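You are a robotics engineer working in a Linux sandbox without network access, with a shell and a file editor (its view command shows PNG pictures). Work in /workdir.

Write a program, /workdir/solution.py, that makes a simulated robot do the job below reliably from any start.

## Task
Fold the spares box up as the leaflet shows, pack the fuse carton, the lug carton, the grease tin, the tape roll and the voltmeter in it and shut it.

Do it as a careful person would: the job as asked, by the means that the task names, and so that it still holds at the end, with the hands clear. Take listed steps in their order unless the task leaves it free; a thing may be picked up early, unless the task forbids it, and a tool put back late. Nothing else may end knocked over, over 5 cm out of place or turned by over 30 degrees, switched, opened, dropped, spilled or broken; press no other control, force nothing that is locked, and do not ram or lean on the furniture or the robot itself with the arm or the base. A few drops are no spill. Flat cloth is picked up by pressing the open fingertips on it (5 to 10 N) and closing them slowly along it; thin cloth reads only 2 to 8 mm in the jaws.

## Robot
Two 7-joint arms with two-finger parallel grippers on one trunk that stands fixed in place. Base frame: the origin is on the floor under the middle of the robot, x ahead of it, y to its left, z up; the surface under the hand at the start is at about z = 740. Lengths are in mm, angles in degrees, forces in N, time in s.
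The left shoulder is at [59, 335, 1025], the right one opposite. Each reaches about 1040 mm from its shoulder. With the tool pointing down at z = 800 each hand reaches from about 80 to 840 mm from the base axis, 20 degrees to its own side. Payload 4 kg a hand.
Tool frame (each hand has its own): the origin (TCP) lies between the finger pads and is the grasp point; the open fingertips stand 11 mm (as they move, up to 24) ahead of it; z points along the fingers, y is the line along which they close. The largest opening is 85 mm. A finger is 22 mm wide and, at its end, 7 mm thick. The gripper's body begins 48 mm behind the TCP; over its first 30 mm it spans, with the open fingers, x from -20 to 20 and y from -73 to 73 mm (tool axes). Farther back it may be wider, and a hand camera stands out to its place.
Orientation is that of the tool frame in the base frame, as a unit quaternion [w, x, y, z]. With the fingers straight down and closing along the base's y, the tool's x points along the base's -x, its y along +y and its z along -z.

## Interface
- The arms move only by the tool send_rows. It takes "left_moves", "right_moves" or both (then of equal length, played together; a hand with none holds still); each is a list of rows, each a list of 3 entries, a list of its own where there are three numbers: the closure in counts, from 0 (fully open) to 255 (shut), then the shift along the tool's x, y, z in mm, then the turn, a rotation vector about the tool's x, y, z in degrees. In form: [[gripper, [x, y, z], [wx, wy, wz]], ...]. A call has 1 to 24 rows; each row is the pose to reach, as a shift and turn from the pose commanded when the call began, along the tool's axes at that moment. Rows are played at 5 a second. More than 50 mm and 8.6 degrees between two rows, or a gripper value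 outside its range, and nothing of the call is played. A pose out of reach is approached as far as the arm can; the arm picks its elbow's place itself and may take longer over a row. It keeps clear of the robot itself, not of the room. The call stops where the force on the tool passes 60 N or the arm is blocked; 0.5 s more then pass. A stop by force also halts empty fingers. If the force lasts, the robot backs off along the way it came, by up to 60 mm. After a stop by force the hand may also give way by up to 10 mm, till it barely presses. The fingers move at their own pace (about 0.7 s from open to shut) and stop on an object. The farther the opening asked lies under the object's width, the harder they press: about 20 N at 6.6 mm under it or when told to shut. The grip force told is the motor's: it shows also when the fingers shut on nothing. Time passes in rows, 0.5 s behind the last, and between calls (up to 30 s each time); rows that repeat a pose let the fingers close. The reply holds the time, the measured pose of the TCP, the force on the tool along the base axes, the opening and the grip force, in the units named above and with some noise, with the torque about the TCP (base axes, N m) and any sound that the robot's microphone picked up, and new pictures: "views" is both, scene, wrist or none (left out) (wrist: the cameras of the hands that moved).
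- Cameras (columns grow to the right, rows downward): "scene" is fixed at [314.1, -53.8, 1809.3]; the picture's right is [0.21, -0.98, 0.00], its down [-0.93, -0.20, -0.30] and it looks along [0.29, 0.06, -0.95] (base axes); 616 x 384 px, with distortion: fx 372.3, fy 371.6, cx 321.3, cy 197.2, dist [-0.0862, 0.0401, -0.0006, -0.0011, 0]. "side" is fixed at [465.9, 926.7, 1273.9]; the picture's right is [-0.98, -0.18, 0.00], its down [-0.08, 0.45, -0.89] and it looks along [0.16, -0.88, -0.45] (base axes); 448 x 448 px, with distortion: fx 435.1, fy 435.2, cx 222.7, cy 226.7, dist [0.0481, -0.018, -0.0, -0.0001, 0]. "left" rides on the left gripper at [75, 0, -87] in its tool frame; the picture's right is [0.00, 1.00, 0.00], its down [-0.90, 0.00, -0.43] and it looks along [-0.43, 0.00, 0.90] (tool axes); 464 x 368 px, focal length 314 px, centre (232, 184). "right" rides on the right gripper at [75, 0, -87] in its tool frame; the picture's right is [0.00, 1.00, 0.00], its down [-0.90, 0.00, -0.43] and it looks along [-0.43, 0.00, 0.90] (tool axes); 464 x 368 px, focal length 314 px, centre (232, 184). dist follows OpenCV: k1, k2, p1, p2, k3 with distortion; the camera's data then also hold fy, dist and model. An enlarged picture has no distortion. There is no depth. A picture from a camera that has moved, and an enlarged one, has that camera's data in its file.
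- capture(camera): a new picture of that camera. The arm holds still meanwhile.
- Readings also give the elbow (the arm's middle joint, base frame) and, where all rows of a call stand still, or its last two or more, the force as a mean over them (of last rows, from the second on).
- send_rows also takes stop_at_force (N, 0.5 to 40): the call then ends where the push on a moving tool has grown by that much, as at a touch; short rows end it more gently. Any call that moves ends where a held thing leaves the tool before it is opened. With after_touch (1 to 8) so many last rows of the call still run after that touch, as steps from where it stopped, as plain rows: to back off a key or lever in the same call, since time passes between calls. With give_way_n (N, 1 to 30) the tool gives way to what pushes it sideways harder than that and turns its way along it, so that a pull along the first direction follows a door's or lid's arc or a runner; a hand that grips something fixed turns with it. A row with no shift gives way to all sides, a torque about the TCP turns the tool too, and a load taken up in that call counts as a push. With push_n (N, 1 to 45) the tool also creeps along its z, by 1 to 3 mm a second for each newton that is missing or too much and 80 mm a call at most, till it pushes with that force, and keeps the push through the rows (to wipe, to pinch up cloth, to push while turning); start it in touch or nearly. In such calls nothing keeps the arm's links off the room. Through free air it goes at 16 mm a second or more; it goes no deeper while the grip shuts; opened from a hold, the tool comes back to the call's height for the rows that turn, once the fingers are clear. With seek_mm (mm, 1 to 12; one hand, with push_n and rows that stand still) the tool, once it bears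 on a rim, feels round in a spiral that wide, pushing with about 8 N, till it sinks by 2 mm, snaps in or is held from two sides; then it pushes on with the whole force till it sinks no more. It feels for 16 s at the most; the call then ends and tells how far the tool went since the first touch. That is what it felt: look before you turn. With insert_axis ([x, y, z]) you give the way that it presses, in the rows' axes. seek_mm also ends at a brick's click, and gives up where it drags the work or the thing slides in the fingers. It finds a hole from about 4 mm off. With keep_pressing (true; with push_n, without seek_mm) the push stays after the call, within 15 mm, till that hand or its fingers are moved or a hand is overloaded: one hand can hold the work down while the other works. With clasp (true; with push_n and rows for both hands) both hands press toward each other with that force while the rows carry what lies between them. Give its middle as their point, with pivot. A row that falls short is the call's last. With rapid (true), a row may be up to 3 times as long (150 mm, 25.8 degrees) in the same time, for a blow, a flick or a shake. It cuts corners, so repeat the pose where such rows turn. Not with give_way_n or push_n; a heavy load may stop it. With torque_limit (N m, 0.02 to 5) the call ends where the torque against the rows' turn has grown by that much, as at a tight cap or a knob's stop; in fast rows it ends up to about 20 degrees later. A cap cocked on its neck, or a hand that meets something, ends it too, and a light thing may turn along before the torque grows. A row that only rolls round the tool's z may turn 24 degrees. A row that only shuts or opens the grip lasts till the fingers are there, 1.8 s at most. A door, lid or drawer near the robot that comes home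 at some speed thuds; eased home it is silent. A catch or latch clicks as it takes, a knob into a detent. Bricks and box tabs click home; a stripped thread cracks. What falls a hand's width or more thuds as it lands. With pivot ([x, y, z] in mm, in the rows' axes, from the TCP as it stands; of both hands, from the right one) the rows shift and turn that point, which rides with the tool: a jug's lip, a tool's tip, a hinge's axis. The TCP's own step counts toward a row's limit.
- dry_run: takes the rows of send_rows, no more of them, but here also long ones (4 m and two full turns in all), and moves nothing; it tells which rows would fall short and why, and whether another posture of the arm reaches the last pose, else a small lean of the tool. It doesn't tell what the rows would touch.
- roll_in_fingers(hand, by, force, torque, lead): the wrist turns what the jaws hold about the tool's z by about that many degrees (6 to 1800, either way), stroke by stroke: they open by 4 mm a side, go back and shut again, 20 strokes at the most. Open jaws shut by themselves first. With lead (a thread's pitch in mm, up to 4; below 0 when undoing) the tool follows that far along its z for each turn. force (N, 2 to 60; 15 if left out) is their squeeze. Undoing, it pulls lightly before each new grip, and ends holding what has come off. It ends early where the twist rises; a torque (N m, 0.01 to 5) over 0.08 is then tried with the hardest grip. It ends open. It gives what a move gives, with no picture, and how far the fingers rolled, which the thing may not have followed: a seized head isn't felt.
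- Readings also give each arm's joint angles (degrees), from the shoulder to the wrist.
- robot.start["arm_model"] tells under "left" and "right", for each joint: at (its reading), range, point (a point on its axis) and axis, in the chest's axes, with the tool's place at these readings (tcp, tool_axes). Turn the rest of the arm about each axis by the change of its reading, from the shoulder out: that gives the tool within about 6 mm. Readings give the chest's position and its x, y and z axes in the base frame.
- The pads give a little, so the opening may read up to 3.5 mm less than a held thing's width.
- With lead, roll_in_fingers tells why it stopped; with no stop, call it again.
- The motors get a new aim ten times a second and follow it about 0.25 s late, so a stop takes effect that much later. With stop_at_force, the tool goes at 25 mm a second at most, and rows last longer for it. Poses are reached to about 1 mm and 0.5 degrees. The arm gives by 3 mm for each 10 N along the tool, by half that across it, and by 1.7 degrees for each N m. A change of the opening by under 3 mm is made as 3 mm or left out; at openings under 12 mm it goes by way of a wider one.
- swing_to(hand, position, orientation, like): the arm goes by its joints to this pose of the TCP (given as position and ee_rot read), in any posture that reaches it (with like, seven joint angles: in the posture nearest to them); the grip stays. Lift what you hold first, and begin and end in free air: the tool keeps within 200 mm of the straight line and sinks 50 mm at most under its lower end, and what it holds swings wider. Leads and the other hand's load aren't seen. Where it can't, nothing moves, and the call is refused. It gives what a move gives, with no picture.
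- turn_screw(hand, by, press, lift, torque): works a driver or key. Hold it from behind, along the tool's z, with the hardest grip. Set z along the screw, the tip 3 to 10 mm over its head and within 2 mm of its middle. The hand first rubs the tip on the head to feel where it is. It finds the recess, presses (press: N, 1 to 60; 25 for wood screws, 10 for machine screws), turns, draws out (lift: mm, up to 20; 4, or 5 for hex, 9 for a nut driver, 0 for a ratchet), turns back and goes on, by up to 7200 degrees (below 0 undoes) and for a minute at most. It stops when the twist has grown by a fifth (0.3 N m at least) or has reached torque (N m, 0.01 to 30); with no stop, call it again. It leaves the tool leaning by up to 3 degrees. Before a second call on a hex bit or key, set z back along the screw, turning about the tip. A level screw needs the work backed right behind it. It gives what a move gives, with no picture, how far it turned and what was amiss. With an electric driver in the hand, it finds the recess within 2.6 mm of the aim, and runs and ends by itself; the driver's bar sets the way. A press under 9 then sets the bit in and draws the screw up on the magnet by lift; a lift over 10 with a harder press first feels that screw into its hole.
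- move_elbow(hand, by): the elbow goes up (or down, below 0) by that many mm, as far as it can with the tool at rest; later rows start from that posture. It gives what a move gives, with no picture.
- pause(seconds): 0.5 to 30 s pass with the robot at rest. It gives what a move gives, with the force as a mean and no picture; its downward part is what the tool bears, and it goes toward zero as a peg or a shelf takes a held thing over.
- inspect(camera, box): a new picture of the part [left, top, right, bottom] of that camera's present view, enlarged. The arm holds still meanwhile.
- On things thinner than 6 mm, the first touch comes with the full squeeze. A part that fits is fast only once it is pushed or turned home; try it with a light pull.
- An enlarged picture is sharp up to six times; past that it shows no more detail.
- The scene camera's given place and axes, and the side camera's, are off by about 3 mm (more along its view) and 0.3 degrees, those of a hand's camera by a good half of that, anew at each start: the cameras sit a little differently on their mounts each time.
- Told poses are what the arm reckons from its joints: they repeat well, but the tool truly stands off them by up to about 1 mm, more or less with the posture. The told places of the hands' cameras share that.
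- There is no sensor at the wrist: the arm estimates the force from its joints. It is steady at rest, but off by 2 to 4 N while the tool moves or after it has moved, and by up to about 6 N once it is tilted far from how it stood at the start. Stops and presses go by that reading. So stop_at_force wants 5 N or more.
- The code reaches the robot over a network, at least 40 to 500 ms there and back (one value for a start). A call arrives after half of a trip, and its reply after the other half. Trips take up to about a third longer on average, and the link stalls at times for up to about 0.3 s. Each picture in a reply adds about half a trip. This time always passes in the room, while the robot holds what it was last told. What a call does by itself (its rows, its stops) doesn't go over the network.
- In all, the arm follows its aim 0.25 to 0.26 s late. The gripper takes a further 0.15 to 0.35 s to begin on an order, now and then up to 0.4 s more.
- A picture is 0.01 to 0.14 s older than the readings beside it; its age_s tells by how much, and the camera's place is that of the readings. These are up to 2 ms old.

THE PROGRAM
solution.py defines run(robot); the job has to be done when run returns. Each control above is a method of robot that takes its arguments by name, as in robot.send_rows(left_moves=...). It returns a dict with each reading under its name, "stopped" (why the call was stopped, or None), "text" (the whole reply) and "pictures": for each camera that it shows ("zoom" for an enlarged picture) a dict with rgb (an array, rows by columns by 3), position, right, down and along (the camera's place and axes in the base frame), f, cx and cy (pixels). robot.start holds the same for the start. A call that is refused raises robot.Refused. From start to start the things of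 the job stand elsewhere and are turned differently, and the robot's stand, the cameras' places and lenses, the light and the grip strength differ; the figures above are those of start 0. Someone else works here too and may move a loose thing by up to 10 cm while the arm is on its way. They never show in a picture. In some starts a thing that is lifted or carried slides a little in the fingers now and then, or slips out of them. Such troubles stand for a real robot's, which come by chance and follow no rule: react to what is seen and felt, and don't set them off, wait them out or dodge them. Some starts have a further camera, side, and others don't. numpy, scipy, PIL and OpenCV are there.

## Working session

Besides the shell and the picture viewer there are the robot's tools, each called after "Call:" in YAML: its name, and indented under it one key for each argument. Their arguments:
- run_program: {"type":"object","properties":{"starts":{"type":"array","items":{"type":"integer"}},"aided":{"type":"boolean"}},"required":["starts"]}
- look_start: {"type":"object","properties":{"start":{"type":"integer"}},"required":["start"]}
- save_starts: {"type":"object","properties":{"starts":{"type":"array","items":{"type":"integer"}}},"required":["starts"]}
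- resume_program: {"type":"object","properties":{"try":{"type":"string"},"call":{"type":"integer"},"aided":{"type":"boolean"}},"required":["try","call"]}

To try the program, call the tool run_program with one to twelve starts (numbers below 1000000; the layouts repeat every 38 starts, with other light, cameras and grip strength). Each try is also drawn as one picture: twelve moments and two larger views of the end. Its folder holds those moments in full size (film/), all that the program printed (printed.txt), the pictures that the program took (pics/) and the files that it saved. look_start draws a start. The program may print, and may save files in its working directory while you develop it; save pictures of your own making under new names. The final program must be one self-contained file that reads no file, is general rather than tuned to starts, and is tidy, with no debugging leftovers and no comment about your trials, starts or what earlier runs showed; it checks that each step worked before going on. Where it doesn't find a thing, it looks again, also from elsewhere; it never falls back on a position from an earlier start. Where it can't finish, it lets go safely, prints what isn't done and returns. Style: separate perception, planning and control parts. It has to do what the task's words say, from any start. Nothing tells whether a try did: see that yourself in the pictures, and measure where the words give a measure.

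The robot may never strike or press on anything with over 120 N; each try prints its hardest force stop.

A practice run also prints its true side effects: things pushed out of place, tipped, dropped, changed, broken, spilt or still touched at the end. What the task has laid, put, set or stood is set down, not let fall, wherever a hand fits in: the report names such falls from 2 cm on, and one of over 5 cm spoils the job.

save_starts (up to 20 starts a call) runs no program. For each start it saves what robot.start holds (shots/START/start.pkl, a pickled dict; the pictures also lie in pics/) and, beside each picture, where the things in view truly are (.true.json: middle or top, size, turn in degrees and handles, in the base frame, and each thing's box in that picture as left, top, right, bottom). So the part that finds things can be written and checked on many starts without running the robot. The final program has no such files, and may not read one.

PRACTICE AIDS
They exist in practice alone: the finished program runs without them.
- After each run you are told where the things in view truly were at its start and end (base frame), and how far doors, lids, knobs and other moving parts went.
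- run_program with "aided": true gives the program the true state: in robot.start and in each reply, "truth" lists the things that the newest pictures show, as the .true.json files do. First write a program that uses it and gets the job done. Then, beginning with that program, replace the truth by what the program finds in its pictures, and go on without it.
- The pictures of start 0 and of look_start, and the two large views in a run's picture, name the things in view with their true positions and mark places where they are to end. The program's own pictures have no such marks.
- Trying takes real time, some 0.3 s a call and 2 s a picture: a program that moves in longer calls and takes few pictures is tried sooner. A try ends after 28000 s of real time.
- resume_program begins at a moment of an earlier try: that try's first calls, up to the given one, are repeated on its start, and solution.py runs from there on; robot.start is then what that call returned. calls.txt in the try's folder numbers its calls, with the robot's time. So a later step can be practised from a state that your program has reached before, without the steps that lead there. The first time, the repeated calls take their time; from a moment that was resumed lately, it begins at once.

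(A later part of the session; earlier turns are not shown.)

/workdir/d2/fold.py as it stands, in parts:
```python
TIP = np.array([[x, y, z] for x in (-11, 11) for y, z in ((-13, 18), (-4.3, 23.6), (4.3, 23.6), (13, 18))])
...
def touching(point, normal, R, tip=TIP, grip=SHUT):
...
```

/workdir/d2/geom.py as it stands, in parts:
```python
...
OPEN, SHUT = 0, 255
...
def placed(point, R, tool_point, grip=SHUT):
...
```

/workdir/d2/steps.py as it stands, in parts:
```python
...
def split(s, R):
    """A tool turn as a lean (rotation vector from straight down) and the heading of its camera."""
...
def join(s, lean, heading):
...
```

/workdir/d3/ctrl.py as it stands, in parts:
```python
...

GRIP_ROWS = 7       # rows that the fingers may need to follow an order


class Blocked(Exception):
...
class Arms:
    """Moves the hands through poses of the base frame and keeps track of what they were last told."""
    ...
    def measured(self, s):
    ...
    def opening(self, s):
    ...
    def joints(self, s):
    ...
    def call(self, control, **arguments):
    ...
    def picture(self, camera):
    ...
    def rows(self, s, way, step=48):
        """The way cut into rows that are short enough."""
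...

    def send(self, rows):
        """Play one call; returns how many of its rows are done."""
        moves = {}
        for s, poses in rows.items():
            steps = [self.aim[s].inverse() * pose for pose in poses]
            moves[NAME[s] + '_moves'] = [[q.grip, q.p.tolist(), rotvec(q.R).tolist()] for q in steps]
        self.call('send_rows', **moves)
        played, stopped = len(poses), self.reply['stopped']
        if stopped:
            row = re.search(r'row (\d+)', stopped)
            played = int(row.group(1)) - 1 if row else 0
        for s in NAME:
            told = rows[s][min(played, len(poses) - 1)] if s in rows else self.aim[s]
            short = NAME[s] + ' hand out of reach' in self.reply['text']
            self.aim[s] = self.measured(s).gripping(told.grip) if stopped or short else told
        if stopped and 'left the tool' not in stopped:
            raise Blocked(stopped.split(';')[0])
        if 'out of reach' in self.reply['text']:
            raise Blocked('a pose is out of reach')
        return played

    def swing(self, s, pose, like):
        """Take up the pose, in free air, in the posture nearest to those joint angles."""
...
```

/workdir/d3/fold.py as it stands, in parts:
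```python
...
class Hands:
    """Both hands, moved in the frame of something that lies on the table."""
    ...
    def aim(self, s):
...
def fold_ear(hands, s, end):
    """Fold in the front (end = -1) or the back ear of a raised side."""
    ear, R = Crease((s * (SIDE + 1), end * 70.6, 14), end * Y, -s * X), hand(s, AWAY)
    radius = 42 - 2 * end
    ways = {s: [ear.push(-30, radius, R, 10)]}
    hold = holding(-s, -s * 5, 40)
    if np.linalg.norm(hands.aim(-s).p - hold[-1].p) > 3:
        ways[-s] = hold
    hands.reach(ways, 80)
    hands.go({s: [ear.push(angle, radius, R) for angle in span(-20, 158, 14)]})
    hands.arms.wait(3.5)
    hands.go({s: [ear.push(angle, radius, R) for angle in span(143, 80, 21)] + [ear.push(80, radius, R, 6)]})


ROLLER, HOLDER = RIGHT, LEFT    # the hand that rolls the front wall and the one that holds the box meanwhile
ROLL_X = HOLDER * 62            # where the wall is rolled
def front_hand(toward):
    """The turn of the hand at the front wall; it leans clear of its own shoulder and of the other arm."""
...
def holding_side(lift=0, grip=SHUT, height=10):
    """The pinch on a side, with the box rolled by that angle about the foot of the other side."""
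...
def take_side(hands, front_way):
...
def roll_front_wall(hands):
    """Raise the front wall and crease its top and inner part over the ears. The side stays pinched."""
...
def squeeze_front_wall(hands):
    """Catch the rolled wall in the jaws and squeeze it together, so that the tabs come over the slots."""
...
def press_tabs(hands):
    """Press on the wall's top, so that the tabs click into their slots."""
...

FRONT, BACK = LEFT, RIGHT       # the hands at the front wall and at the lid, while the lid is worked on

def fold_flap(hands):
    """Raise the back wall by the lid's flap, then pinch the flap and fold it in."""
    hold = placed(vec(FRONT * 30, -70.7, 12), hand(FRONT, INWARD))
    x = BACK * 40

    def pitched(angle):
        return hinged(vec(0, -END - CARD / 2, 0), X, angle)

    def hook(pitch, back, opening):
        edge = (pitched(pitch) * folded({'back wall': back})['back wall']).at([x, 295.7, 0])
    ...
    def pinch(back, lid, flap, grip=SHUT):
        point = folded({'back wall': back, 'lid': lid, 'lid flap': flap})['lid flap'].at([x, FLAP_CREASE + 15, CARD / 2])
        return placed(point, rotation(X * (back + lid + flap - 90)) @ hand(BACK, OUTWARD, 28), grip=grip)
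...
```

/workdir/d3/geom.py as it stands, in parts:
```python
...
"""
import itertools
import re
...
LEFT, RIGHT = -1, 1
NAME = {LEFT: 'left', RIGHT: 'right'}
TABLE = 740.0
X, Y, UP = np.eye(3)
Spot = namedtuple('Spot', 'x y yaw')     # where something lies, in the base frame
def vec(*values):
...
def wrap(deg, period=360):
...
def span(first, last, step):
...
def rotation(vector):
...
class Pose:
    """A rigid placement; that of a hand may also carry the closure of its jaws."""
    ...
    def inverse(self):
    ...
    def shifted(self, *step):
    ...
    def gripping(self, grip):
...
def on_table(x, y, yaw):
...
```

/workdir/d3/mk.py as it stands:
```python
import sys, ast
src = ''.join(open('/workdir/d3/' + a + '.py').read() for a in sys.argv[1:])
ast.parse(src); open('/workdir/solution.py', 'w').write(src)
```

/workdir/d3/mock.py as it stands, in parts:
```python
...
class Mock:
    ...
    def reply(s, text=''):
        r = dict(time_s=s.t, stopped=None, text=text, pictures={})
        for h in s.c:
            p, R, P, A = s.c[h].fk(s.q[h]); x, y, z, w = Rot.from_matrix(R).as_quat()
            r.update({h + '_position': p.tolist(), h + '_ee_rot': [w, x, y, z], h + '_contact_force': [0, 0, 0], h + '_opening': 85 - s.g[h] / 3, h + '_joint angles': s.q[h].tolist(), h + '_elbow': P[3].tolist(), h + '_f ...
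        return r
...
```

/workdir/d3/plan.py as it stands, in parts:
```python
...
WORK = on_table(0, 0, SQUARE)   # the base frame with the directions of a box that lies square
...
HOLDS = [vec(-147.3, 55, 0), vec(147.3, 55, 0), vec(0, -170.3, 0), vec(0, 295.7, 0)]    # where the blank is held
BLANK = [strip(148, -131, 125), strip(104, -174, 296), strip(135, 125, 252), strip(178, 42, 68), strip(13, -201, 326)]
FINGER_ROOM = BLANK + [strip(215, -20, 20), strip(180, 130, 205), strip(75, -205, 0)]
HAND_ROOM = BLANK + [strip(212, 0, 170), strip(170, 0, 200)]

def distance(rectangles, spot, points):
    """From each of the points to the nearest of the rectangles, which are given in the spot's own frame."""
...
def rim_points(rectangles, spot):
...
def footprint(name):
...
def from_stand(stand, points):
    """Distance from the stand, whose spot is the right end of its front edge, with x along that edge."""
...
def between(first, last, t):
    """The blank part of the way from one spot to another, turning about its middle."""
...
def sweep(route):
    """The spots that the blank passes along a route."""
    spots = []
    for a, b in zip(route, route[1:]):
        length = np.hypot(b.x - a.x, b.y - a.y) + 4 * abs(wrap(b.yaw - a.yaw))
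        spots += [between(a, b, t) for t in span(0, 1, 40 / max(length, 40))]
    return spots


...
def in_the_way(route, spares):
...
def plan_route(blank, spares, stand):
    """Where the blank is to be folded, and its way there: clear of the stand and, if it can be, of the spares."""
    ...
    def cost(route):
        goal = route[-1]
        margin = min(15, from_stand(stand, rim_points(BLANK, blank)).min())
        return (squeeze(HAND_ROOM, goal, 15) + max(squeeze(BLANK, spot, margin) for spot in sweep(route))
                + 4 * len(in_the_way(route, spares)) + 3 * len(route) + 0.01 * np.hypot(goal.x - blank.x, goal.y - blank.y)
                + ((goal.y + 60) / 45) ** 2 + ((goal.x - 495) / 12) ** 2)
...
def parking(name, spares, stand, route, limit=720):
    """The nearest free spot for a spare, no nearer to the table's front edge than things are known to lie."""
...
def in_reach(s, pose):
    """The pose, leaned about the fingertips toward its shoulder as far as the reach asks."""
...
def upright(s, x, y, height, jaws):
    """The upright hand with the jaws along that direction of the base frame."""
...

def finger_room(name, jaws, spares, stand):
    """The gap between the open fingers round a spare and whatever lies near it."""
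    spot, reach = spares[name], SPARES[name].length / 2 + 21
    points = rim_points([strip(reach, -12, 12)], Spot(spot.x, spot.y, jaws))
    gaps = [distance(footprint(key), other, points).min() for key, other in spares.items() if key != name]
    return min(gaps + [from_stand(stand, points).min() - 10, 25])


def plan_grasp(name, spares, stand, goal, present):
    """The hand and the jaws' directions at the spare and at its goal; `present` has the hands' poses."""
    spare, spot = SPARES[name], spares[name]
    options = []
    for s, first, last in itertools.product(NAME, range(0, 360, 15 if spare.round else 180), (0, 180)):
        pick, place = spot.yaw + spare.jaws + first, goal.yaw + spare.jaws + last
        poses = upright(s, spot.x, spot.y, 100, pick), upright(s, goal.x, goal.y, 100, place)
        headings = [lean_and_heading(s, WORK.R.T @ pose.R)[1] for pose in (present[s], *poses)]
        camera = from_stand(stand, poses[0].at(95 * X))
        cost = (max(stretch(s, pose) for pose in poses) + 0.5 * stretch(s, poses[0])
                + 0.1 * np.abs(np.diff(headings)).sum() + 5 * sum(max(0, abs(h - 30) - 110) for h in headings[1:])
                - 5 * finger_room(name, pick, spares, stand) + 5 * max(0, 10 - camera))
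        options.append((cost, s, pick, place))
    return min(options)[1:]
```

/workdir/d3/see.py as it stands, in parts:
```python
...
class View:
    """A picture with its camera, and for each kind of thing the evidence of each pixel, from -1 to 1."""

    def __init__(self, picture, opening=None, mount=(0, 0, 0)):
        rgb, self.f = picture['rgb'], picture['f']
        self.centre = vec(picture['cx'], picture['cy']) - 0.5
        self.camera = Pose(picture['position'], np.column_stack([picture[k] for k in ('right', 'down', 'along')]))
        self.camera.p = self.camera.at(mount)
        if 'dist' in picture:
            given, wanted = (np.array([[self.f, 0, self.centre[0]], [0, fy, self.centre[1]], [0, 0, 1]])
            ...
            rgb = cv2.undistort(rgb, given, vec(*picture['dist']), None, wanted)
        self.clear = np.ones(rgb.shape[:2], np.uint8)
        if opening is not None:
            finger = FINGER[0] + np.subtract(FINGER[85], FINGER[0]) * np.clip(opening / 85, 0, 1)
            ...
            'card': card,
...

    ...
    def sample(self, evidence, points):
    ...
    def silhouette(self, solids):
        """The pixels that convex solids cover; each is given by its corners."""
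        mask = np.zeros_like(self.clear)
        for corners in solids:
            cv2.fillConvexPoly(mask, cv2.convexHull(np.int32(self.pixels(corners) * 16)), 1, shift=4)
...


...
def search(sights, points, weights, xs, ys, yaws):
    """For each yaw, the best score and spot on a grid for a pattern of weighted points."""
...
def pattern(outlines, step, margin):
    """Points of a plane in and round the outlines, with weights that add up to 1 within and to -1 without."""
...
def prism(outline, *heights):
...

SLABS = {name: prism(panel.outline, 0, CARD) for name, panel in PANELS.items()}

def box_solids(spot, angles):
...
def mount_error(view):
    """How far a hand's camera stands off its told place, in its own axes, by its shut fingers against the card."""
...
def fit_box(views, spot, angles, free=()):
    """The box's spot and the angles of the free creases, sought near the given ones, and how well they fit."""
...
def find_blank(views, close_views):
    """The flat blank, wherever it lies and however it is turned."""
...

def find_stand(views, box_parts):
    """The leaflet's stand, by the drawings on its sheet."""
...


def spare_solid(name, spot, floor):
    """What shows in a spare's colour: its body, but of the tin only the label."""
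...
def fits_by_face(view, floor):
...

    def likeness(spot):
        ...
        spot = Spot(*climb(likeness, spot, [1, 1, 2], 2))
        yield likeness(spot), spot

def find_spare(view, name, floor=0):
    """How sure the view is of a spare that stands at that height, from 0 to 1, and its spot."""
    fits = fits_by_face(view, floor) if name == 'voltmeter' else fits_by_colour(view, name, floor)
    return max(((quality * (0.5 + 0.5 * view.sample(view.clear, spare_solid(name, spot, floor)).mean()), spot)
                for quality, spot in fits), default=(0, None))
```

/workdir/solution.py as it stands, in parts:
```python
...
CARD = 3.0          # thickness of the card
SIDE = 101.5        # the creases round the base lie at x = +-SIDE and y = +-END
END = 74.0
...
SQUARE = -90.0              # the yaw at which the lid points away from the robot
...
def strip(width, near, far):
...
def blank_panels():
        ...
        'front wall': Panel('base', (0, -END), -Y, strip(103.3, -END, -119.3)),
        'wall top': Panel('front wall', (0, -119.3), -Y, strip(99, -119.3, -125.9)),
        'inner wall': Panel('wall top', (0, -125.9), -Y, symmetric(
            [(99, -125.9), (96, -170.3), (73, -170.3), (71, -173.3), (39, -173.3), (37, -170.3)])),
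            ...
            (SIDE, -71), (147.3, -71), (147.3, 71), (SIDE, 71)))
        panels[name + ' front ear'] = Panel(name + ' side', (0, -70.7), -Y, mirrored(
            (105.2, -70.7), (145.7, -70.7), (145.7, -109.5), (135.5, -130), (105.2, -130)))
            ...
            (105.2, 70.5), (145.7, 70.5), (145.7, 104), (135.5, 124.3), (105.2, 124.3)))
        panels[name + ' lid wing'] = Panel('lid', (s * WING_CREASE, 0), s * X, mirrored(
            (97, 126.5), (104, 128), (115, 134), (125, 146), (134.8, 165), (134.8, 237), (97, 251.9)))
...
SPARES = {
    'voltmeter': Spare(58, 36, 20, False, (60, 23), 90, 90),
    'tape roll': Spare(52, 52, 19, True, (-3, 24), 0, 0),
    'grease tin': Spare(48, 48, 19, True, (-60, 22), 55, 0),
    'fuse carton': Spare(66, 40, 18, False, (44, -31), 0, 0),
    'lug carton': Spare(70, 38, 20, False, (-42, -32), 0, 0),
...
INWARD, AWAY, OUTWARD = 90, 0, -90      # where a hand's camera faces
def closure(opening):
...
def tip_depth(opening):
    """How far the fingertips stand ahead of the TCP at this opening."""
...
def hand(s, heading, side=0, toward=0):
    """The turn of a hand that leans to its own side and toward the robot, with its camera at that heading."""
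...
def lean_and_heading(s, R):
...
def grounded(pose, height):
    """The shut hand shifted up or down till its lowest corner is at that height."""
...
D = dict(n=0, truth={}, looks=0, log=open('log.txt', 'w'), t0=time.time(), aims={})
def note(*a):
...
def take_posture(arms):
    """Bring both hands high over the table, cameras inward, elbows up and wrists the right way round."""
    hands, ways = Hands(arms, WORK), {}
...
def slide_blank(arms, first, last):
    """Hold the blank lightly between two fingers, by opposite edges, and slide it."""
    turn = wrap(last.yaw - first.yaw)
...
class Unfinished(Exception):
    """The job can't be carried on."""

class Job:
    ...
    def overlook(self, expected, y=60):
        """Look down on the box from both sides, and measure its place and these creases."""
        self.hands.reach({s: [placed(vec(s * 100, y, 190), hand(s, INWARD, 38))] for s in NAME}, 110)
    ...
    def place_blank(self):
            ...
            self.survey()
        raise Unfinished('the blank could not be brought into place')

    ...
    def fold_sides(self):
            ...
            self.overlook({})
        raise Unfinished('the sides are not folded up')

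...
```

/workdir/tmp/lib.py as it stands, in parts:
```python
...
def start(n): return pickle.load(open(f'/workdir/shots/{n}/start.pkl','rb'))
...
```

```bash
cd /workdir; python - <<'E'
s=open('d3/see.py').read()
s=s.replace('''    def __init__(self, picture, opening=None, mount=(0, 0, 0)):''','''    def __init__(self, picture, opening=None, mount=(0, 0, 0), hidden=()):''')
s=s.replace('''        self.clear = np.ones(rgb.shape[:2], np.uint8)
''','''        self.shape = rgb.shape[:2]
        self.clear = 1 - self.silhouette(hidden)
''').replace("mask = np.zeros_like(self.clear)\n        for corners","mask = np.zeros(self.shape, np.uint8)\n        for corners")
s=s.replace("        yield likeness(spot), spot","        yield likeness(spot) - 0.15, spot")
a=s.index("def find_stand")
s=s[:a]+'''def find_box(views, spot, angles, free):
    """The partly folded box anywhere round a spot."""
    frame = on_table(0, 0, 0).inverse()
    outlines = [cv2.convexHull(np.float32(frame.at(solid)[:, :2]))[:, 0] for solid in box_solids(Spot(0, 0, 0), angles)]
    points, weights = pattern(outlines, 20, 30)
    sights = [(view, cv2.blur(view.evidence['card'], (9, 9))) for view in views]
    near = np.arange(-150, 151, 15)
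    _, spot = search(sights, prism(points, 15), weights, spot.x + near, spot.y + near, spot.yaw + near / 3)[0]
    return fit_box(views, spot, angles, free)


'''+s[a:]
s+='''

def apart(a, b):
    return np.hypot(a.x - b.x, a.y - b.y)


def within(box, spot, margin=0):
    """Whether a spot lies over the box's base, at least that far from its creases."""
    x, y, _ = on_table(*box).inverse().at([spot.x, spot.y, TABLE])
    return abs(x) < SIDE - margin and abs(y) < END - margin


class Eyes:
    """What is known of the things on the table, kept up to date from the cameras."""

    def __init__(self, arms):
        self.arms, self.mounts = arms, {s: np.zeros(3) for s in NAME}
        self.box, self.angles, self.spares, self.stand = None, {}, {}, None

    def view(self, s, picture=None):
        return View(picture or self.arms.picture(NAME[s]), self.arms.opening(s), self.mounts[s])

    def floor(self, spot):
        return CARD if self.box and within(self.box, spot) else 0

    def survey(self, pictures=None):
        """Look over the whole table for the stand, the spares and, while it is flat, the blank."""
        pictures = pictures or {camera: self.arms.picture(camera) for camera in ('left', 'right', 'scene')}
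        close = [self.view(s, pictures[NAME[s]]) for s in NAME]
        views = close + [View(pictures['scene'], hidden=[self.arms.measured(s).at(HAND) for s in NAME])]
        if not self.angles:
            self.box = find_blank(views, close)
        if self.box and not self.stand:
            self.stand = find_stand(views, box_solids(self.box, self.angles))
        for name in SPARES:
            sightings = [(quality + 0.1 * (view in close), spot) for view in views
                         for quality, spot in [find_spare(view, name)] if quality > 0.55 and self.plausible(spot)]
            if sightings:
                self.spares[name] = max(sightings)[1]

    def plausible(self, spot):
        return 170 < spot.x < 950 and abs(spot.y) < 650 and from_stand(self.stand, vec(spot.x, spot.y, TABLE)) > 0

    def calibrate(self):
        """Correct the places of the hands' cameras; the shut fingers have to show against the flat blank."""
        self.mounts = {s: mount_error(View(self.arms.picture(NAME[s]))) for s in NAME}

    def look_at_box(self, expected):
        """Measure the box's spot and the creases that are expected at these angles; tells whether it is seen well."""
        views, angles = [self.view(s) for s in NAME], {**self.angles, **expected}
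        fit = fit_box(views, self.box, angles, list(expected))
        if fit[2] < 0.45:
            fit = max(fit, find_box(views, self.box, angles, list(expected)), key=lambda fit: fit[2])
        if fit[2] > 0.2:
            self.box, self.angles, _ = fit
        return fit[2] > 0.35

    def look_at_spare(self, s, name, floor):
        """The spot of a spare as one hand sees it from close by; what isn't seen is forgotten."""
        quality, spot = find_spare(self.view(s), name, floor)
        self.spares.pop(name, None)
        if quality > 0.3:
            self.spares[name] = spot
        return self.spares.get(name)

    def look_into_box(self):
        """The spares that lie in the box."""
        views = [self.view(s) for s in NAME]
        sightings = {name: max(find_spare(view, name, CARD) for view in views) for name in SPARES}
        return [name for name, (quality, spot) in sightings.items() if quality > 0.3 and within(self.box, spot, 15)]
'''
s=s.replace("""    return max(((quality * (0.5 + 0.5 * view.sample(view.clear, spare_solid(name, spot, floor)).mean()), spot)
                for quality, spot in fits), default=(0, None))""","""    return max(((quality * (0.6 + 0.4 * view.sample(view.clear, spare_solid(name, spot, floor)).mean()), spot)
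                for quality, spot in fits), default=(0, Spot(0, 0, 0)))""")
s=s.replace('''SLABS = {''','''HAND = prism([(x, y) for x in (-40, 95) for y in (-70, 70)], -200, 24)
SLABS = {''')
open('d3/see.py','w').write(s)

s=open('d3/ctrl.py').read()
s=s.replace('''    def send(self, rows):
        """Play one call; returns how many of its rows are done."""
        moves = {}
''','''    def feel(self, s, pose):
        """Move one hand slowly toward a pose till it touches something; returns how far it fell short."""
        try:
            self.send({s: self.rows(s, [pose], 12)}, stop_at_force=TOUCH)
        except Blocked:
            pass
        return np.linalg.norm(self.aim[s].p - pose.p)

    def send(self, rows, **options):
        """Play one call; returns how many of its rows are done."""
        moves = {}
''').replace("self.call('send_rows', **moves)","self.call('send_rows', **moves, **options)")
s=s.replace('''GRIP_ROWS = 7       # rows that the fingers may need to follow an order
''','''GRIP_ROWS = 7       # rows that the fingers may need to follow an order
TOUCH = 12          # the force in N that counts as a touch
''')
open('d3/ctrl.py','w').write(s)

s=open('d3/plan.py').read()
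s=s.replace('''def finger_room(name, jaws, spares, stand):
    """The gap between the open fingers round a spare and whatever lies near it."""
    spot, reach = spares[name], SPARES[name].length / 2 + 21
    points = rim_points([strip(reach, -12, 12)], Spot(spot.x, spot.y, jaws))
    gaps = [distance(footprint(key), other, points).min() for key, other in spares.items() if key != name]
    return min(gaps + [from_stand(stand, points).min() - 10, 25])


def plan_grasp(name, spares, stand, goal, present):
    """The hand and the jaws' directions at the spare and at its goal; `present` has the hands' poses."""
''','''def finger_room(name, jaws, spares, stand, box):
    """The gap between the open fingers round a spare and whatever lies near it."""
    spot, reach = spares[name], SPARES[name].length / 2 + 21
    points = rim_points([strip(reach, -12, 12)], Spot(spot.x, spot.y, jaws))
    gaps = [distance(footprint(key), other, points).min() for key, other in spares.items() if key != name]
    return min(gaps + [from_stand(stand, points).min() - 10, distance(WALLS, box, points).min(), 25])


def plan_grasp(name, spares, stand, box, goal, present):
    """The hand and the jaws' directions at the spare and at its goal; `present` has the hands' poses."""
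''').replace("finger_room(name, pick, spares, stand)","finger_room(name, pick, spares, stand, box)")
s=s.replace('''HAND_ROOM = BLANK''','''WALLS = [strip(SIDE, -END, 9 - END), strip(SIDE, END - 6, END)] + [[(s * SIDE, -END), (s * (SIDE - 3), END)] for s in NAME]
HAND_ROOM = BLANK''')
s=s.replace("length = np.hypot(b.x - a.x, b.y - a.y) + 4","length = apart(a, b) + 4").replace("0.01 * np.hypot(goal.x - blank.x, goal.y - blank.y)","0.01 * apart(goal, blank)")
open('d3/plan.py','w').write(s)
E
cat > d3/job.py <<'E'

# ======================================================================== control: looking, sliding and carrying

POSTURE = vec(-9, 21, 0, 75, -25, 88, 101)      # joint angles for the first lookout with the elbow up
LOOKOUTS = [(250, 520), (420, 470), (310, 600), (170, 440)]     # aside and ahead of the robot
HOVER = 95                                      # height of the fingertips while a spare is looked at or carried
GRASP = 6                                       # height of the fingertips over the foot of a held spare


def lookout(s, number=0):
    aside, ahead = LOOKOUTS[number % len(LOOKOUTS)]
    return placed(vec(s * aside, ahead, 340), hand(s, INWARD, 25), grip=OPEN)


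def take_posture(arms):
    """Bring both hands high over the table, cameras inward, elbows up and wrists the right way round."""
    hands, ways = Hands(arms, WORK), {}
    for s in NAME:
        here = hands.aim(s)
        here = here.shifted(0, 0, max(0, 240 - here.at(TIP)[2]))
        lean, heading = lean_and_heading(s, here.R)
        roll = min((INWARD - heading + k for k in (-360, 0, 360)), key=lambda roll: abs(arms.joints(s)[6] + roll - POSTURE[6]))
        ways[s] = [Pose(here.p, rotation(lean) @ hand(s, heading + part), OPEN) for part in span(0, roll, 92)] + [lookout(s)]
    hands.go(ways)
    settle_posture(arms)


def settle_posture(arms):
    for s in NAME:
        if np.abs(arms.joints(s) - POSTURE).max() > 25:
            arms.swing(s, arms.aim[s], POSTURE)


def withdraw(arms):
    """Let go of whatever card is pinched and draw both hands back from the table."""
    hands = Hands(arms, WORK)
    hands.go({s: [hands.aim(s).gripping(closure(min(85, arms.opening(s) + 20))) if arms.opening(s) > 2 else hands.aim(s)]
              for s in NAME})
    back = {s: hands.aim(s) * Pose(-35 * UP, np.eye(3)) for s in NAME}
    hands.go({s: [back[s], back[s].shifted(0, 0, max(0, 130 - back[s].at(TIP)[2]))] for s in NAME})


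def slide_blank(arms, first, last):
    """Hold the blank lightly between two fingers, by opposite edges, and slide it."""
    turn = wrap(last.yaw - first.yaw)
    quarter = rotation(UP * 90 * round((SQUARE - first.yaw - turn / 2) / 90))
    length = apart(first, last) + 2 * abs(turn)

    def at(s, t, gap, height=0.2):
        frame, outward = on_table(*between(first, last, t)), s * quarter @ X
        edge = max(HOLDS, key=lambda point: point @ outward)
        R = frame.R.T @ in_reach(s, frame * placed(edge, quarter @ hand(s, INWARD))).R
        return WORK.inverse() * frame * grounded(touching(edge + gap * outward, outward, R), height)
    hands = Hands(arms, WORK)
    hands.reach({s: [at(s, 0, 9, height) for height in (30, 8)] for s in NAME}, 60)
    hands.go({s: [at(s, 0, gap) for gap in (9, 4, 0, -2.5)] + [at(s, t, -2.5) for t in span(0, 1, 15 / max(30, length))]
              + [at(s, 1, -2.5), at(s, 1, 3), at(s, 1, 9), at(s, 1, 9, 30)] for s in NAME})


class Carrier:
    """One hand that carries one spare."""

    def __init__(self, arms, eyes, s, name):
        self.arms, self.eyes, self.s, self.name = arms, eyes, s, name
        self.hands, self.spare = Hands(arms, WORK), SPARES[name]
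        self.width = self.spare.width if self.spare.jaws else self.spare.length

    def over(self, spot, jaws, height, play):
        """The hand over a spot, with its fingertips at that height and its jaws that much wider than the spare."""
        pose = upright(self.s, spot.x, spot.y, height + tip_depth(self.width + max(play, 0)) - TIP[2], jaws)
        return WORK.inverse() * in_reach(self.s, pose).gripping(closure(self.width + play))

    def go(self, *way):
        self.hands.go({self.s: way})

    def feel(self, pose):
        return self.arms.feel(self.s, WORK * pose)

    def grip(self, play):
        self.go(self.hands.aim(self.s).gripping(closure(self.width + play)))

    def rise(self):
        here = self.hands.aim(self.s)
        self.go(*(here.shifted(0, 0, t * (HOVER - here.at(TIP)[2])) for t in (0.17, 0.5, 1)))

    def holds(self):
        return abs(self.arms.opening(self.s) - self.width) < 4.5

    def take(self, jaws):
        """Pick the spare up, looking at it twice on the way down; tells whether it is held."""
        s, spot = self.s, self.eyes.spares[self.name]
        floor = self.eyes.floor(spot)
        play = 8 if floor else 14
        self.hands.reach({s: [self.over(spot, jaws, HOVER, play)], -s: [lookout(-s).shifted(-s * 50, 0, -100)]}, HOVER)
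        for leeway, height in ((25, 55 if floor else 34), (8, floor + GRASP)):
            seen = self.eyes.look_at_spare(s, self.name, floor)
            if not seen or apart(seen, spot) > leeway:
                break
            jaws += 0 if self.spare.round else wrap(seen.yaw - spot.yaw, 180)
            spot = seen
            self.go(self.over(spot, jaws, min(self.hands.aim(s).at(TIP)[2], 55), play))
            if self.feel(self.over(spot, jaws, height, play)) > 3:
                break
        else:
            self.grip(-9)
            if self.holds():
                self.rise()
                return self.holds()
            self.grip(play)
        self.rise()
        return False

    def put(self, goal, jaws):
        """Set the spare down at its goal, allowing for how it sits in the jaws; tells whether it is let go."""
        s, floor = self.s, self.eyes.floor(goal)
        self.hands.reach({s: [self.over(goal, jaws, 75, -9)]}, HOVER - 10)
        if not self.holds():
            return True
        seen = self.eyes.look_at_spare(s, self.name, 75 - GRASP)
        along = self.arms.aim[s].R[:2, 0]
        slid = np.subtract(seen[:2], goal[:2]) @ along if seen else 0
        if 3 < abs(slid) < 25:
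            goal = Spot(*(goal[:2] - slid * along), goal.yaw)
        self.go(self.over(goal, jaws, 62 if floor else 30, -9))
        landed = self.feel(self.over(goal, jaws, floor + GRASP - 1, -9)) < 12
        if landed:
            self.grip(7)
        self.rise()
        return landed or not self.holds()


# ======================================================================== the job


class Unfinished(Exception):
    """The job can't be carried on."""


def both(*parts):
    return [f'{NAME[s]} {part}' for s in NAME for part in parts]


class Job:
    def __init__(self, robot):
        self.arms = Arms(robot)
        self.eyes = Eyes(self.arms)

    @property
    def hands(self):
        return Hands(self.arms, on_table(*self.eyes.box))

    def angle(self, crease):
        return self.eyes.angles.get(crease, 0)

    def attempt(self, action, *arguments):
        """Carry out an action; if it is blocked, draw back, and leave it to the next look to judge."""
        try:
            return action(*arguments)
        except Blocked:
            withdraw(self.arms)

    # ---------------------------------------------------------------- looking

    def survey(self, wanted=()):
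        """Look over the table, and again from elsewhere as long as the box or a wanted spare isn't found."""
        for number in range(len(LOOKOUTS) + 1):
            Hands(self.arms, WORK).reach({s: [lookout(s, number)] for s in NAME}, 110)
            if number == 0:
                settle_posture(self.arms)
            self.eyes.survey()
            missing = [name for name in wanted if name not in self.eyes.spares] + ['box'] * (not self.eyes.box)
            if not missing:
                return
        raise Unfinished(f'the {missing[0]} is not found')

    def hover_over_box(self, y=60, height=190):
        self.hands.reach({s: [placed(vec(s * 100, y, height), hand(s, INWARD, 38))] for s in NAME}, 110)

    def overlook(self, expected, y=60):
        """Look down on the box from both sides, and measure its place and these creases."""
        for shift, height in ((0, 190), (-30, 280), (30, 220)):
            self.hover_over_box(y + shift, height)
            if min(self.arms.joints(s)[5] for s in NAME) < 0:
                self.survey()
                self.hover_over_box(y + shift, height)
            if self.eyes.look_at_box(expected):
                return
        raise Unfinished('the box is not seen well enough')

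    # ---------------------------------------------------------------- moving things

    def carry(self, name, goal):
        """One try at bringing a spare to a goal; tells whether it is seen there."""
        eyes, origin = self.eyes, self.eyes.spares[name]
        s, pick, place = plan_grasp(name, eyes.spares, eyes.stand, eyes.box, goal, self.arms.aim)
        carrier = Carrier(self.arms, eyes, s, name)
        if not carrier.take(pick):
            return False
        if not carrier.put(goal, place) and not carrier.put(origin, pick):
            raise Unfinished(f'the {name} could not be set down')
        seen = eyes.look_at_spare(s, name, eyes.floor(goal))
        return bool(seen) and apart(seen, goal) < 10

    def place_blank(self):
        """Slide the blank square in front of the robot, setting aside the spares that lie in its way."""
        eyes, route = self.eyes, []
        for _ in range(24):
            self.survey(SPARES)
            route = route or plan_route(eyes.box, eyes.spares, eyes.stand)[1:]
            here = eyes.box
            if len(route) > 1 and apart(here, route[0]) < 15 and abs(wrap(route[0].yaw - here.yaw)) < 5:
                route.pop(0)
            blockers, turn = in_the_way([here] + route, eyes.spares), abs(wrap(route[0].yaw - here.yaw))
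            if blockers:
                self.attempt(self.carry, blockers[0], parking(blockers[0], eyes.spares, eyes.stand, [here] + route))
            elif apart(here, route[0]) > 15 or turn > 5:
                self.attempt(slide_blank, self.arms, here, between(here, route[0], 1 / np.ceil(max(turn, 1) / 45)))
            else:
                return
        raise Unfinished('the blank could not be brought into place')

    def pack(self):
        packed = []
        for _ in range(16):
            left = [name for name in SPARES if name not in packed]
            if not left:
                self.overlook({})
                packed = self.eyes.look_into_box()
                if len(packed) == len(SPARES):
                    return
                continue
            name, box = left[0], self.eyes.box
            if name not in self.eyes.spares:
                self.survey([name])
            goal = Spot(*on_table(*box).at([*SPARES[name].place, 0])[:2], box.yaw + SPARES[name].yaw)
            if self.attempt(self.carry, name, goal):
                packed.append(name)
            else:
                self.overlook({})
        raise Unfinished('not all the spares are in the box')

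    # ---------------------------------------------------------------- folding

    def fold_sides(self):
        """Start the crease of each side by tilting the blank about it, then fold both up."""
        sides = {s: NAME[s] + ' side' for s in NAME}
        self.hover_over_box()
        self.eyes.calibrate()
        self.overlook(dict.fromkeys(sides.values(), 0))
        flat = dict(self.eyes.angles)
        for _ in range(8):
            started = [s for s in NAME if self.angle(sides[s]) - flat[sides[s]] >= 7]
            left = [s for s in NAME if self.angle(sides[s]) < 68]
            if not left:
                return
            expected = {side: self.angle(side) for side in sides.values()}
            if not started:
                self.attempt(tilt_by_edge, self.hands)
            elif len(started) == 1:
                self.attempt(tilt_by_side, self.hands, started[0])
            else:
                for s in left:
                    self.attempt(fold_side, self.hands, s)
                expected = {**dict.fromkeys(sides.values(), 84), **dict.fromkeys(both('front ear', 'back ear'), -12)}
            self.overlook(expected)
        raise Unfinished('the sides are not folded up')

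    def fold_ears(self):
        for s in NAME:
            ears = {-1: NAME[s] + ' front ear', 1: NAME[s] + ' back ear'}
            for _ in range(3):
                for end in [end for end in ears if self.angle(ears[end]) < 65]:
                    self.attempt(fold_ear, self.hands, s, end)
                self.overlook({NAME[s] + ' side': 80, **dict.fromkeys(ears.values(), 88)})
                if min(map(self.angle, ears.values())) >= 65:
                    break
            else:
                raise Unfinished(f'the {NAME[s]} ears are not folded in')

    def lock_front_wall(self):
        """Roll the front wall over the ears till its tabs click home and it stays upright by itself."""
        locked = {'front wall': 89, 'wall top': 82, 'inner wall': 97, **dict.fromkeys(both('side'), 89)}
        for _ in range(3):
            self.attempt(make_front_wall, self.hands, self.angle('front wall') > 30)
            self.overlook(locked)
            if self.angle('front wall') > 75:
                return
        raise Unfinished('the front wall is not locked')

    def fold_lid(self):
        """Fold the lid's flap and both of its wings in."""
        for part, usual, least in [('lid flap', 59, 35)] + [(wing, 87, 65) for wing in both('lid wing')]:
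            for _ in range(3):
                if part == 'lid flap':
                    self.attempt(fold_flap, self.hands)
                else:
                    self.attempt(fold_wing, self.hands, LEFT if 'left' in part else RIGHT, self.angle('back wall'))
                self.overlook({part: usual, 'back wall': 17}, 130)
                if self.angle(part) >= least:
                    break
            else:
                raise Unfinished(f'the {part} is not folded')

    def shut(self):
        for _ in range(3):
            if self.angle('back wall') + self.angle('lid') < 135:
                self.attempt(lower_lid, self.hands, self.angle('back wall'))
            self.attempt(tuck_flap, self.hands)
            self.overlook({'back wall': 88, 'lid': 93, 'lid flap': 85})
            if self.angle('back wall') + self.angle('lid') > 172:
                return
        raise Unfinished('the lid is not shut')

    def begin(self):
        self.eyes.survey(self.arms.robot.start['pictures'])
        take_posture(self.arms)


def run(robot):
    job = Job(robot)
    steps = [('look round', job.begin), ('make room', job.place_blank), ('fold the sides', job.fold_sides),
             ('fold the ears', job.fold_ears), ('lock the front wall', job.lock_front_wall),
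             ('fold the flap and the wings', job.fold_lid), ('pack the spares', job.pack), ('shut the lid', job.shut)]
    for number, (_, step) in enumerate(steps):
        try:
            step()
        except (Blocked, Unfinished, robot.Refused) as reason:
            print(f'Stopped: {reason}. Not done:', ', '.join(name for name, _ in steps[number:]))
            with contextlib.suppress(Blocked, robot.Refused):
                withdraw(job.arms)
            return
    print('The box is folded, packed and shut.')
E
python - <<'E'
s=open('/workdir/d3/geom.py').read()
s=s.replace("import itertools","import contextlib\nimport itertools"); open('/workdir/d3/geom.py','w').write(s)
s=open('/workdir/d3/fold.py').read()
s=s.replace('''FRONT, BACK = LEFT, RIGHT ''','''def make_front_wall(hands, rolled):
    if rolled:
        take_side(hands, [placed(vec(ROLL_X, -120, 95), front_hand(20))])
        hands.go({HOLDER: [holding_side(height=z) for z in (3, -4)]})
    else:
        roll_front_wall(hands)
    squeeze_front_wall(hands)
    press_tabs(hands)


FRONT, BACK = LEFT, RIGHT ''')
open('/workdir/d3/fold.py','w').write(s)
E
cat > d3/dbg2.py <<'E'

# ---- development logging
def _tr():
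    T = D['truth']; t = T.get('spares box')
    return T, (t and Spot(*t['centre'][:2], t['yaw']))
_short = lambda k: ''.join(w[0] for w in k.split())
_pic = Arms.picture
def _keep(arms, camera):
    p = _pic(arms, camera); D.setdefault('pics', {})[camera] = p; return p
Arms.picture = _keep
def _wrap_eyes(name):
    f = getattr(Eyes, name)
    def g(e, *a):
        prior = dict(box=e.box and tuple(e.box), angles=dict(e.angles), spares={k: tuple(v) for k, v in e.spares.items()})
        D['pics'] = {}; t0 = time.process_time(); D['q'] = []; r = f(e, *a); T, tb = _tr(); A = e.arms; D['looks'] += 1
        args = a if name != 'survey' else ()
        pickle.dump(dict(kind=name, args=args, pictures=D['pics'], truth=dict(T), prior=prior, call=D['n'], mounts=e.mounts, hands={s: (A.measured(s).p, A.measured(s).R, A.opening(s)) for s in NAME}), open(f"look{D['looks']:02d}.pkl", 'wb'))
        out = [f"look{D['looks']} #{D['n']} {A.reply['time_s']:.0f}s/{time.time() - D['t0']:.0f} {name}"]
        def err(p, k):
            t = T.get(k); return f"({p.x:.0f},{p.y:.0f},{p.yaw:.0f})" + (f"e({p.x - t['centre'][0]:.0f},{p.y - t['centre'][1]:.0f},{wrap(p.yaw - t['yaw'], 180) * (k not in SPARES or not SPARES[k].round):.0f})" if t else '')
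        if name in ('survey', 'look_at_box'): out.append('B' + (err(e.box, 'spares box') if e.box else '-'))
        if name == 'survey': out += [k[0] + err(p, k) for k, p in e.spares.items()] + ['S' + str(e.stand and np.round(e.stand))]
        if name == 'look_at_box': out += [r, 'q%.2f' % D['q'][-1]] + [f"{_short(k)}={e.angles.get(k, -99):.0f}" + (f"/{T['spares box ' + k]['now']:.0f}" if 'spares box ' + k in T else '') for k in a[0]]
        if name == 'look_at_spare': out += [NAME[a[0]], a[1], a[2], r and err(r, a[1]), 'q%.2f' % D['q'][-1], 'op', A.opening(a[0])]
        if name == 'look_into_box': out += [r, ' '.join('%.2f' % q for q in D['q'])]
        if name == 'calibrate': out += [e.mounts]
        note(*out, f'clicks={A.clicks}' if name == 'look_at_box' else '', f'[{time.process_time() - t0:.1f}]'); return r
    setattr(Eyes, name, g)
for _n in ('survey', 'calibrate', 'look_at_box', 'look_at_spare', 'look_into_box'): _wrap_eyes(_n)
def _tap(name, pick=None):
    f = globals()[name]
    def g(*a, **k):
        if pick is None: note('>', name, *[x for x in a if isinstance(x, (int, float, str, Spot))])
        r = f(*a, **k)
        if pick is not None: D['q'].append(r[pick])
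        elif r is not None: note('  =', r)
        return r
    globals()[name] = g
_tap('fit_box', 2); _tap('find_spare', 0)
for _n in 'plan_route plan_grasp parking slide_blank withdraw tilt_by_edge tilt_by_side fold_side fold_ear roll_front_wall squeeze_front_wall press_tabs fold_flap fold_wing lower_lid tuck_flap'.split(): _tap(_n)
E
python d3/mk.py geom model see poses plan ctrl fold job dbg dbg2
cat > tmp/t4.py <<'E'
import sys,json,glob,time,os; sys.path.insert(0,'/workdir/d3')
from mock import *
src=open('/workdir/solution.py').read(); os.makedirs('/tmp/m',exist_ok=True); os.chdir('/tmp/m')
m=Mock(4); P=pickle.load(open('/workdir/shots/4/start.pkl','rb'))['pictures']; m.start['pictures']=P
looks=[pickle.load(open(f,'rb')) for f in sorted(glob.glob('/workdir/runs/031_start4/look*.pkl'))]
def capture(camera):
    near=[d for d in looks if camera in d['pictures']]
    s={'left':-1,'right':1}.get(camera,1); p=np.array(m.reply()[{-1:'left',1:'right'}[s]+'_position'])
    d=min(near,key=lambda d:np.linalg.norm(d['hands'][s][0]-p)//30+(d['call']<=capture.at)*0.5+d['call']/1000); 
    if camera=='scene' or d['kind']=='spare' or (camera=='right' and d['kind']=='box'): capture.at=d['call']
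    return dict(pictures={camera:d['pictures'][camera]},truth=list(d['truth'].values()),text='',stopped=None)
capture.at=0; m.capture=capture
exec(src); run(m)
E
python tmp/t4.py; grep -v "^#" /tmp/m/log.txt | cut -c1-260 | head -50
```

```text
Stopped: the blank could not be brought into place. Not done: make room, fold the sides, fold the ears, lock the front wall, fold the flap and the wings, pack the spares, shut the lid
look1 #0 0s/2 survey B(492,20,269) v(587,-238,173) t(347,-199,127) g(612,255,175) f(524,307,5) l(420,278,72) S[672. 236.  86.]  [1.7]
look2 #5 6s/3 survey B(495,20,270)e(2,-0,-0) v(586,-238,173)e(-2,1,-0) t(349,-202,180)e(1,1,-0) g(613,256,90)e(1,-0,0) f(525,308,4)e(0,-0,0) l(420,280,72)e(-1,-0,-0) S[672. 236.  86.]  [1.0]
> plan_route Spot(x=494.7, y=20.5, yaw=269.7) Spot(x=672.0, y=236.0, yaw=86.0)
  = [Spot(x=494.7, y=20.5, yaw=269.7), Spot(x=495, y=-30, yaw=-90.0)]
> parking tape roll Spot(x=672.0, y=236.0, yaw=86.0)
  = Spot(x=348.7, y=-240.0, yaw=179.8)
> plan_grasp tape roll Spot(x=672.0, y=236.0, yaw=86.0) Spot(x=494.7, y=20.5, yaw=269.7) Spot(x=348.7, y=-240.0, yaw=179.8)
  = (1, 359.8, 359.8)
look3 #7 8s/3 look_at_spare right tape roll 0 (349,-203,157)e(1,0,-0) q0.6 op 66.0  [0.0]
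look4 #10 11s/3 look_at_spare right tape roll 0 None q0.0 op 66.0  [0.0]
look5 #15 15s/4 survey B(495,20,270)e(2,-0,-0) v(586,-238,173)e(-2,1,-0) g(613,256,90)e(1,-0,0) f(525,308,4)e(0,-0,0) l(420,280,72)e(-1,-0,-0) t(349,-202,180)e(1,1,-0) S[672. 236.  86.]  [1.0]
> parking tape roll Spot(x=672.0, y=236.0, yaw=86.0)
  = Spot(x=348.7, y=-240.0, yaw=179.8)
> plan_grasp tape roll Spot(x=672.0, y=236.0, yaw=86.0) Spot(x=494.7, y=20.5, yaw=269.7) Spot(x=348.7, y=-240.0, yaw=179.8)
  = (1, 359.8, 359.8)
look6 #17 18s/4 look_at_spare right tape roll 0 (349,-203,157)e(1,0,-0) q0.6 op 66.0  [0.0]
look7 #20 20s/4 look_at_spare right tape roll 0 None q0.0 op 66.0  [0.0]
look8 #25 24s/5 survey B(495,20,270)e(2,-0,-0) v(586,-238,173)e(-2,1,-0) g(613,256,90)e(1,-0,0) f(525,308,4)e(0,-0,0) l(420,280,72)e(-1,-0,-0) t(349,-202,180)e(1,1,-0) S[672. 236.  86.]  [1.0]
> parking tape roll Spot(x=672.0, y=236.0, yaw=86.0)
  = Spot(x=348.7, y=-240.0, yaw=179.8)
> plan_grasp tape roll Spot(x=672.0, y=236.0, yaw=86.0) Spot(x=494.7, y=20.5, yaw=269.7) Spot(x=348.7, y=-240.0, yaw=179.8)
  = (1, 359.8, 359.8)
look9 #27 27s/5 look_at_spare right tape roll 0 (349,-203,157)e(1,0,-0) q0.6 op 66.0  [0.0]
look10 #30 29s/5 look_at_spare right tape roll 0 None q0.0 op 66.0  [0.0]
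look11 #35 33s/6 survey B(495,20,270)e(2,-0,-0) v(586,-238,173)e(-2,1,-0) g(613,256,90)e(1,-0,0) f(525,308,4)e(0,-0,0) l(420,280,72)e(-1,-0,-0) t(349,-202,180)e(1,1,-0) S[672. 236.  86.]  [1.0]
> parking tape roll Spot(x=672.0, y=236.0, yaw=86.0)
  = Spot(x=348.7, y=-240.0, yaw=179.8)
> plan_grasp tape roll Spot(x=672.0, y=236.0, yaw=86.0) Spot(x=494.7, y=20.5, yaw=269.7) Spot(x=348.7, y=-240.0, yaw=179.8)
  = (1, 359.8, 359.8)
look12 #37 36s/6 look_at_spare right tape roll 0 (349,-203,157)e(1,0,-0) q0.6 op 66.0  [0.0]
look13 #40 39s/7 look_at_spare right tape roll 0 None q0.0 op 66.0  [0.0]
look14 #45 43s/7 survey B(495,20,270)e(2,-0,-0) v(586,-238,173)e(-2,1,-0) g(613,256,90)e(1,-0,0) f(525,308,4)e(0,-0,0) l(420,280,72)e(-1,-0,-0) t(349,-202,180)e(1,1,-0) S[672. 236.  86.]  [1.0]
> parking tape roll Spot(x=672.0, y=236.0, yaw=86.0)
  = Spot(x=348.7, y=-240.0, yaw=179.8)
> plan_grasp tape roll Spot(x=672.0, y=236.0, yaw=86.0) Spot(x=494.7, y=20.5, yaw=269.7) Spot(x=348.7, y=-240.0, yaw=179.8)
  = (1, 359.8, 359.8)
look15 #47 46s/8 look_at_spare right tape roll 0 (349,-203,157)e(1,0,-0) q0.6 op 66.0  [0.0]
look16 #50 48s/8 look_at_spare right tape roll 0 None q0.0 op 66.0  [0.0]
look17 #55 52s/9 survey B(495,20,270)e(2,-0,-0) v(586,-238,173)e(-2,1,-0) g(613,256,90)e(1,-0,0) f(525,308,4)e(0,-0,0) l(420,280,72)e(-1,-0,-0) t(349,-202,180)e(1,1,-0) S[672. 236.  86.]  [1.0]
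> parking tape roll Spot(x=672.0, y=236.0, yaw=86.0)
  = Spot(x=348.7, y=-240.0, yaw=179.8)
> plan_grasp tape roll Spot(x=672.0, y=236.0, yaw=86.0) Spot(x=494.7, y=20.5, yaw=269.7) Spot(x=348.7, y=-240.0, yaw=179.8)
  = (1, 359.8, 359.8)
look18 #57 55s/9 look_at_spare right tape roll 0 (349,-203,157)e(1,0,-0) q0.6 op 66.0  [0.0]
look19 #60 57s/9 look_at_spare right tape roll 0 None q0.0 op 66.0  [0.0]
look20 #65 61s/10 survey B(495,20,270)e(2,-0,-0) v(586,-238,173)e(-2,1,-0) g(613,256,90)e(1,-0,0) f(525,308,4)e(0,-0,0) l(420,280,72)e(-1,-0,-0) t(349,-202,180)e(1,1,-0) S[672. 236.  86.]  [1.0]
> parking tape roll Spot(x=672.0, y=236.0, yaw=86.0)
  = Spot(x=348.7, y=-240.0, yaw=179.8)
> plan_grasp tape roll Spot(x=672.0, y=236.0, yaw=86.0) Spot(x=494.7, y=20.5, yaw=269.7) Spot(x=348.7, y=-240.0, yaw=179.8)
  = (1, 359.8, 359.8)
```

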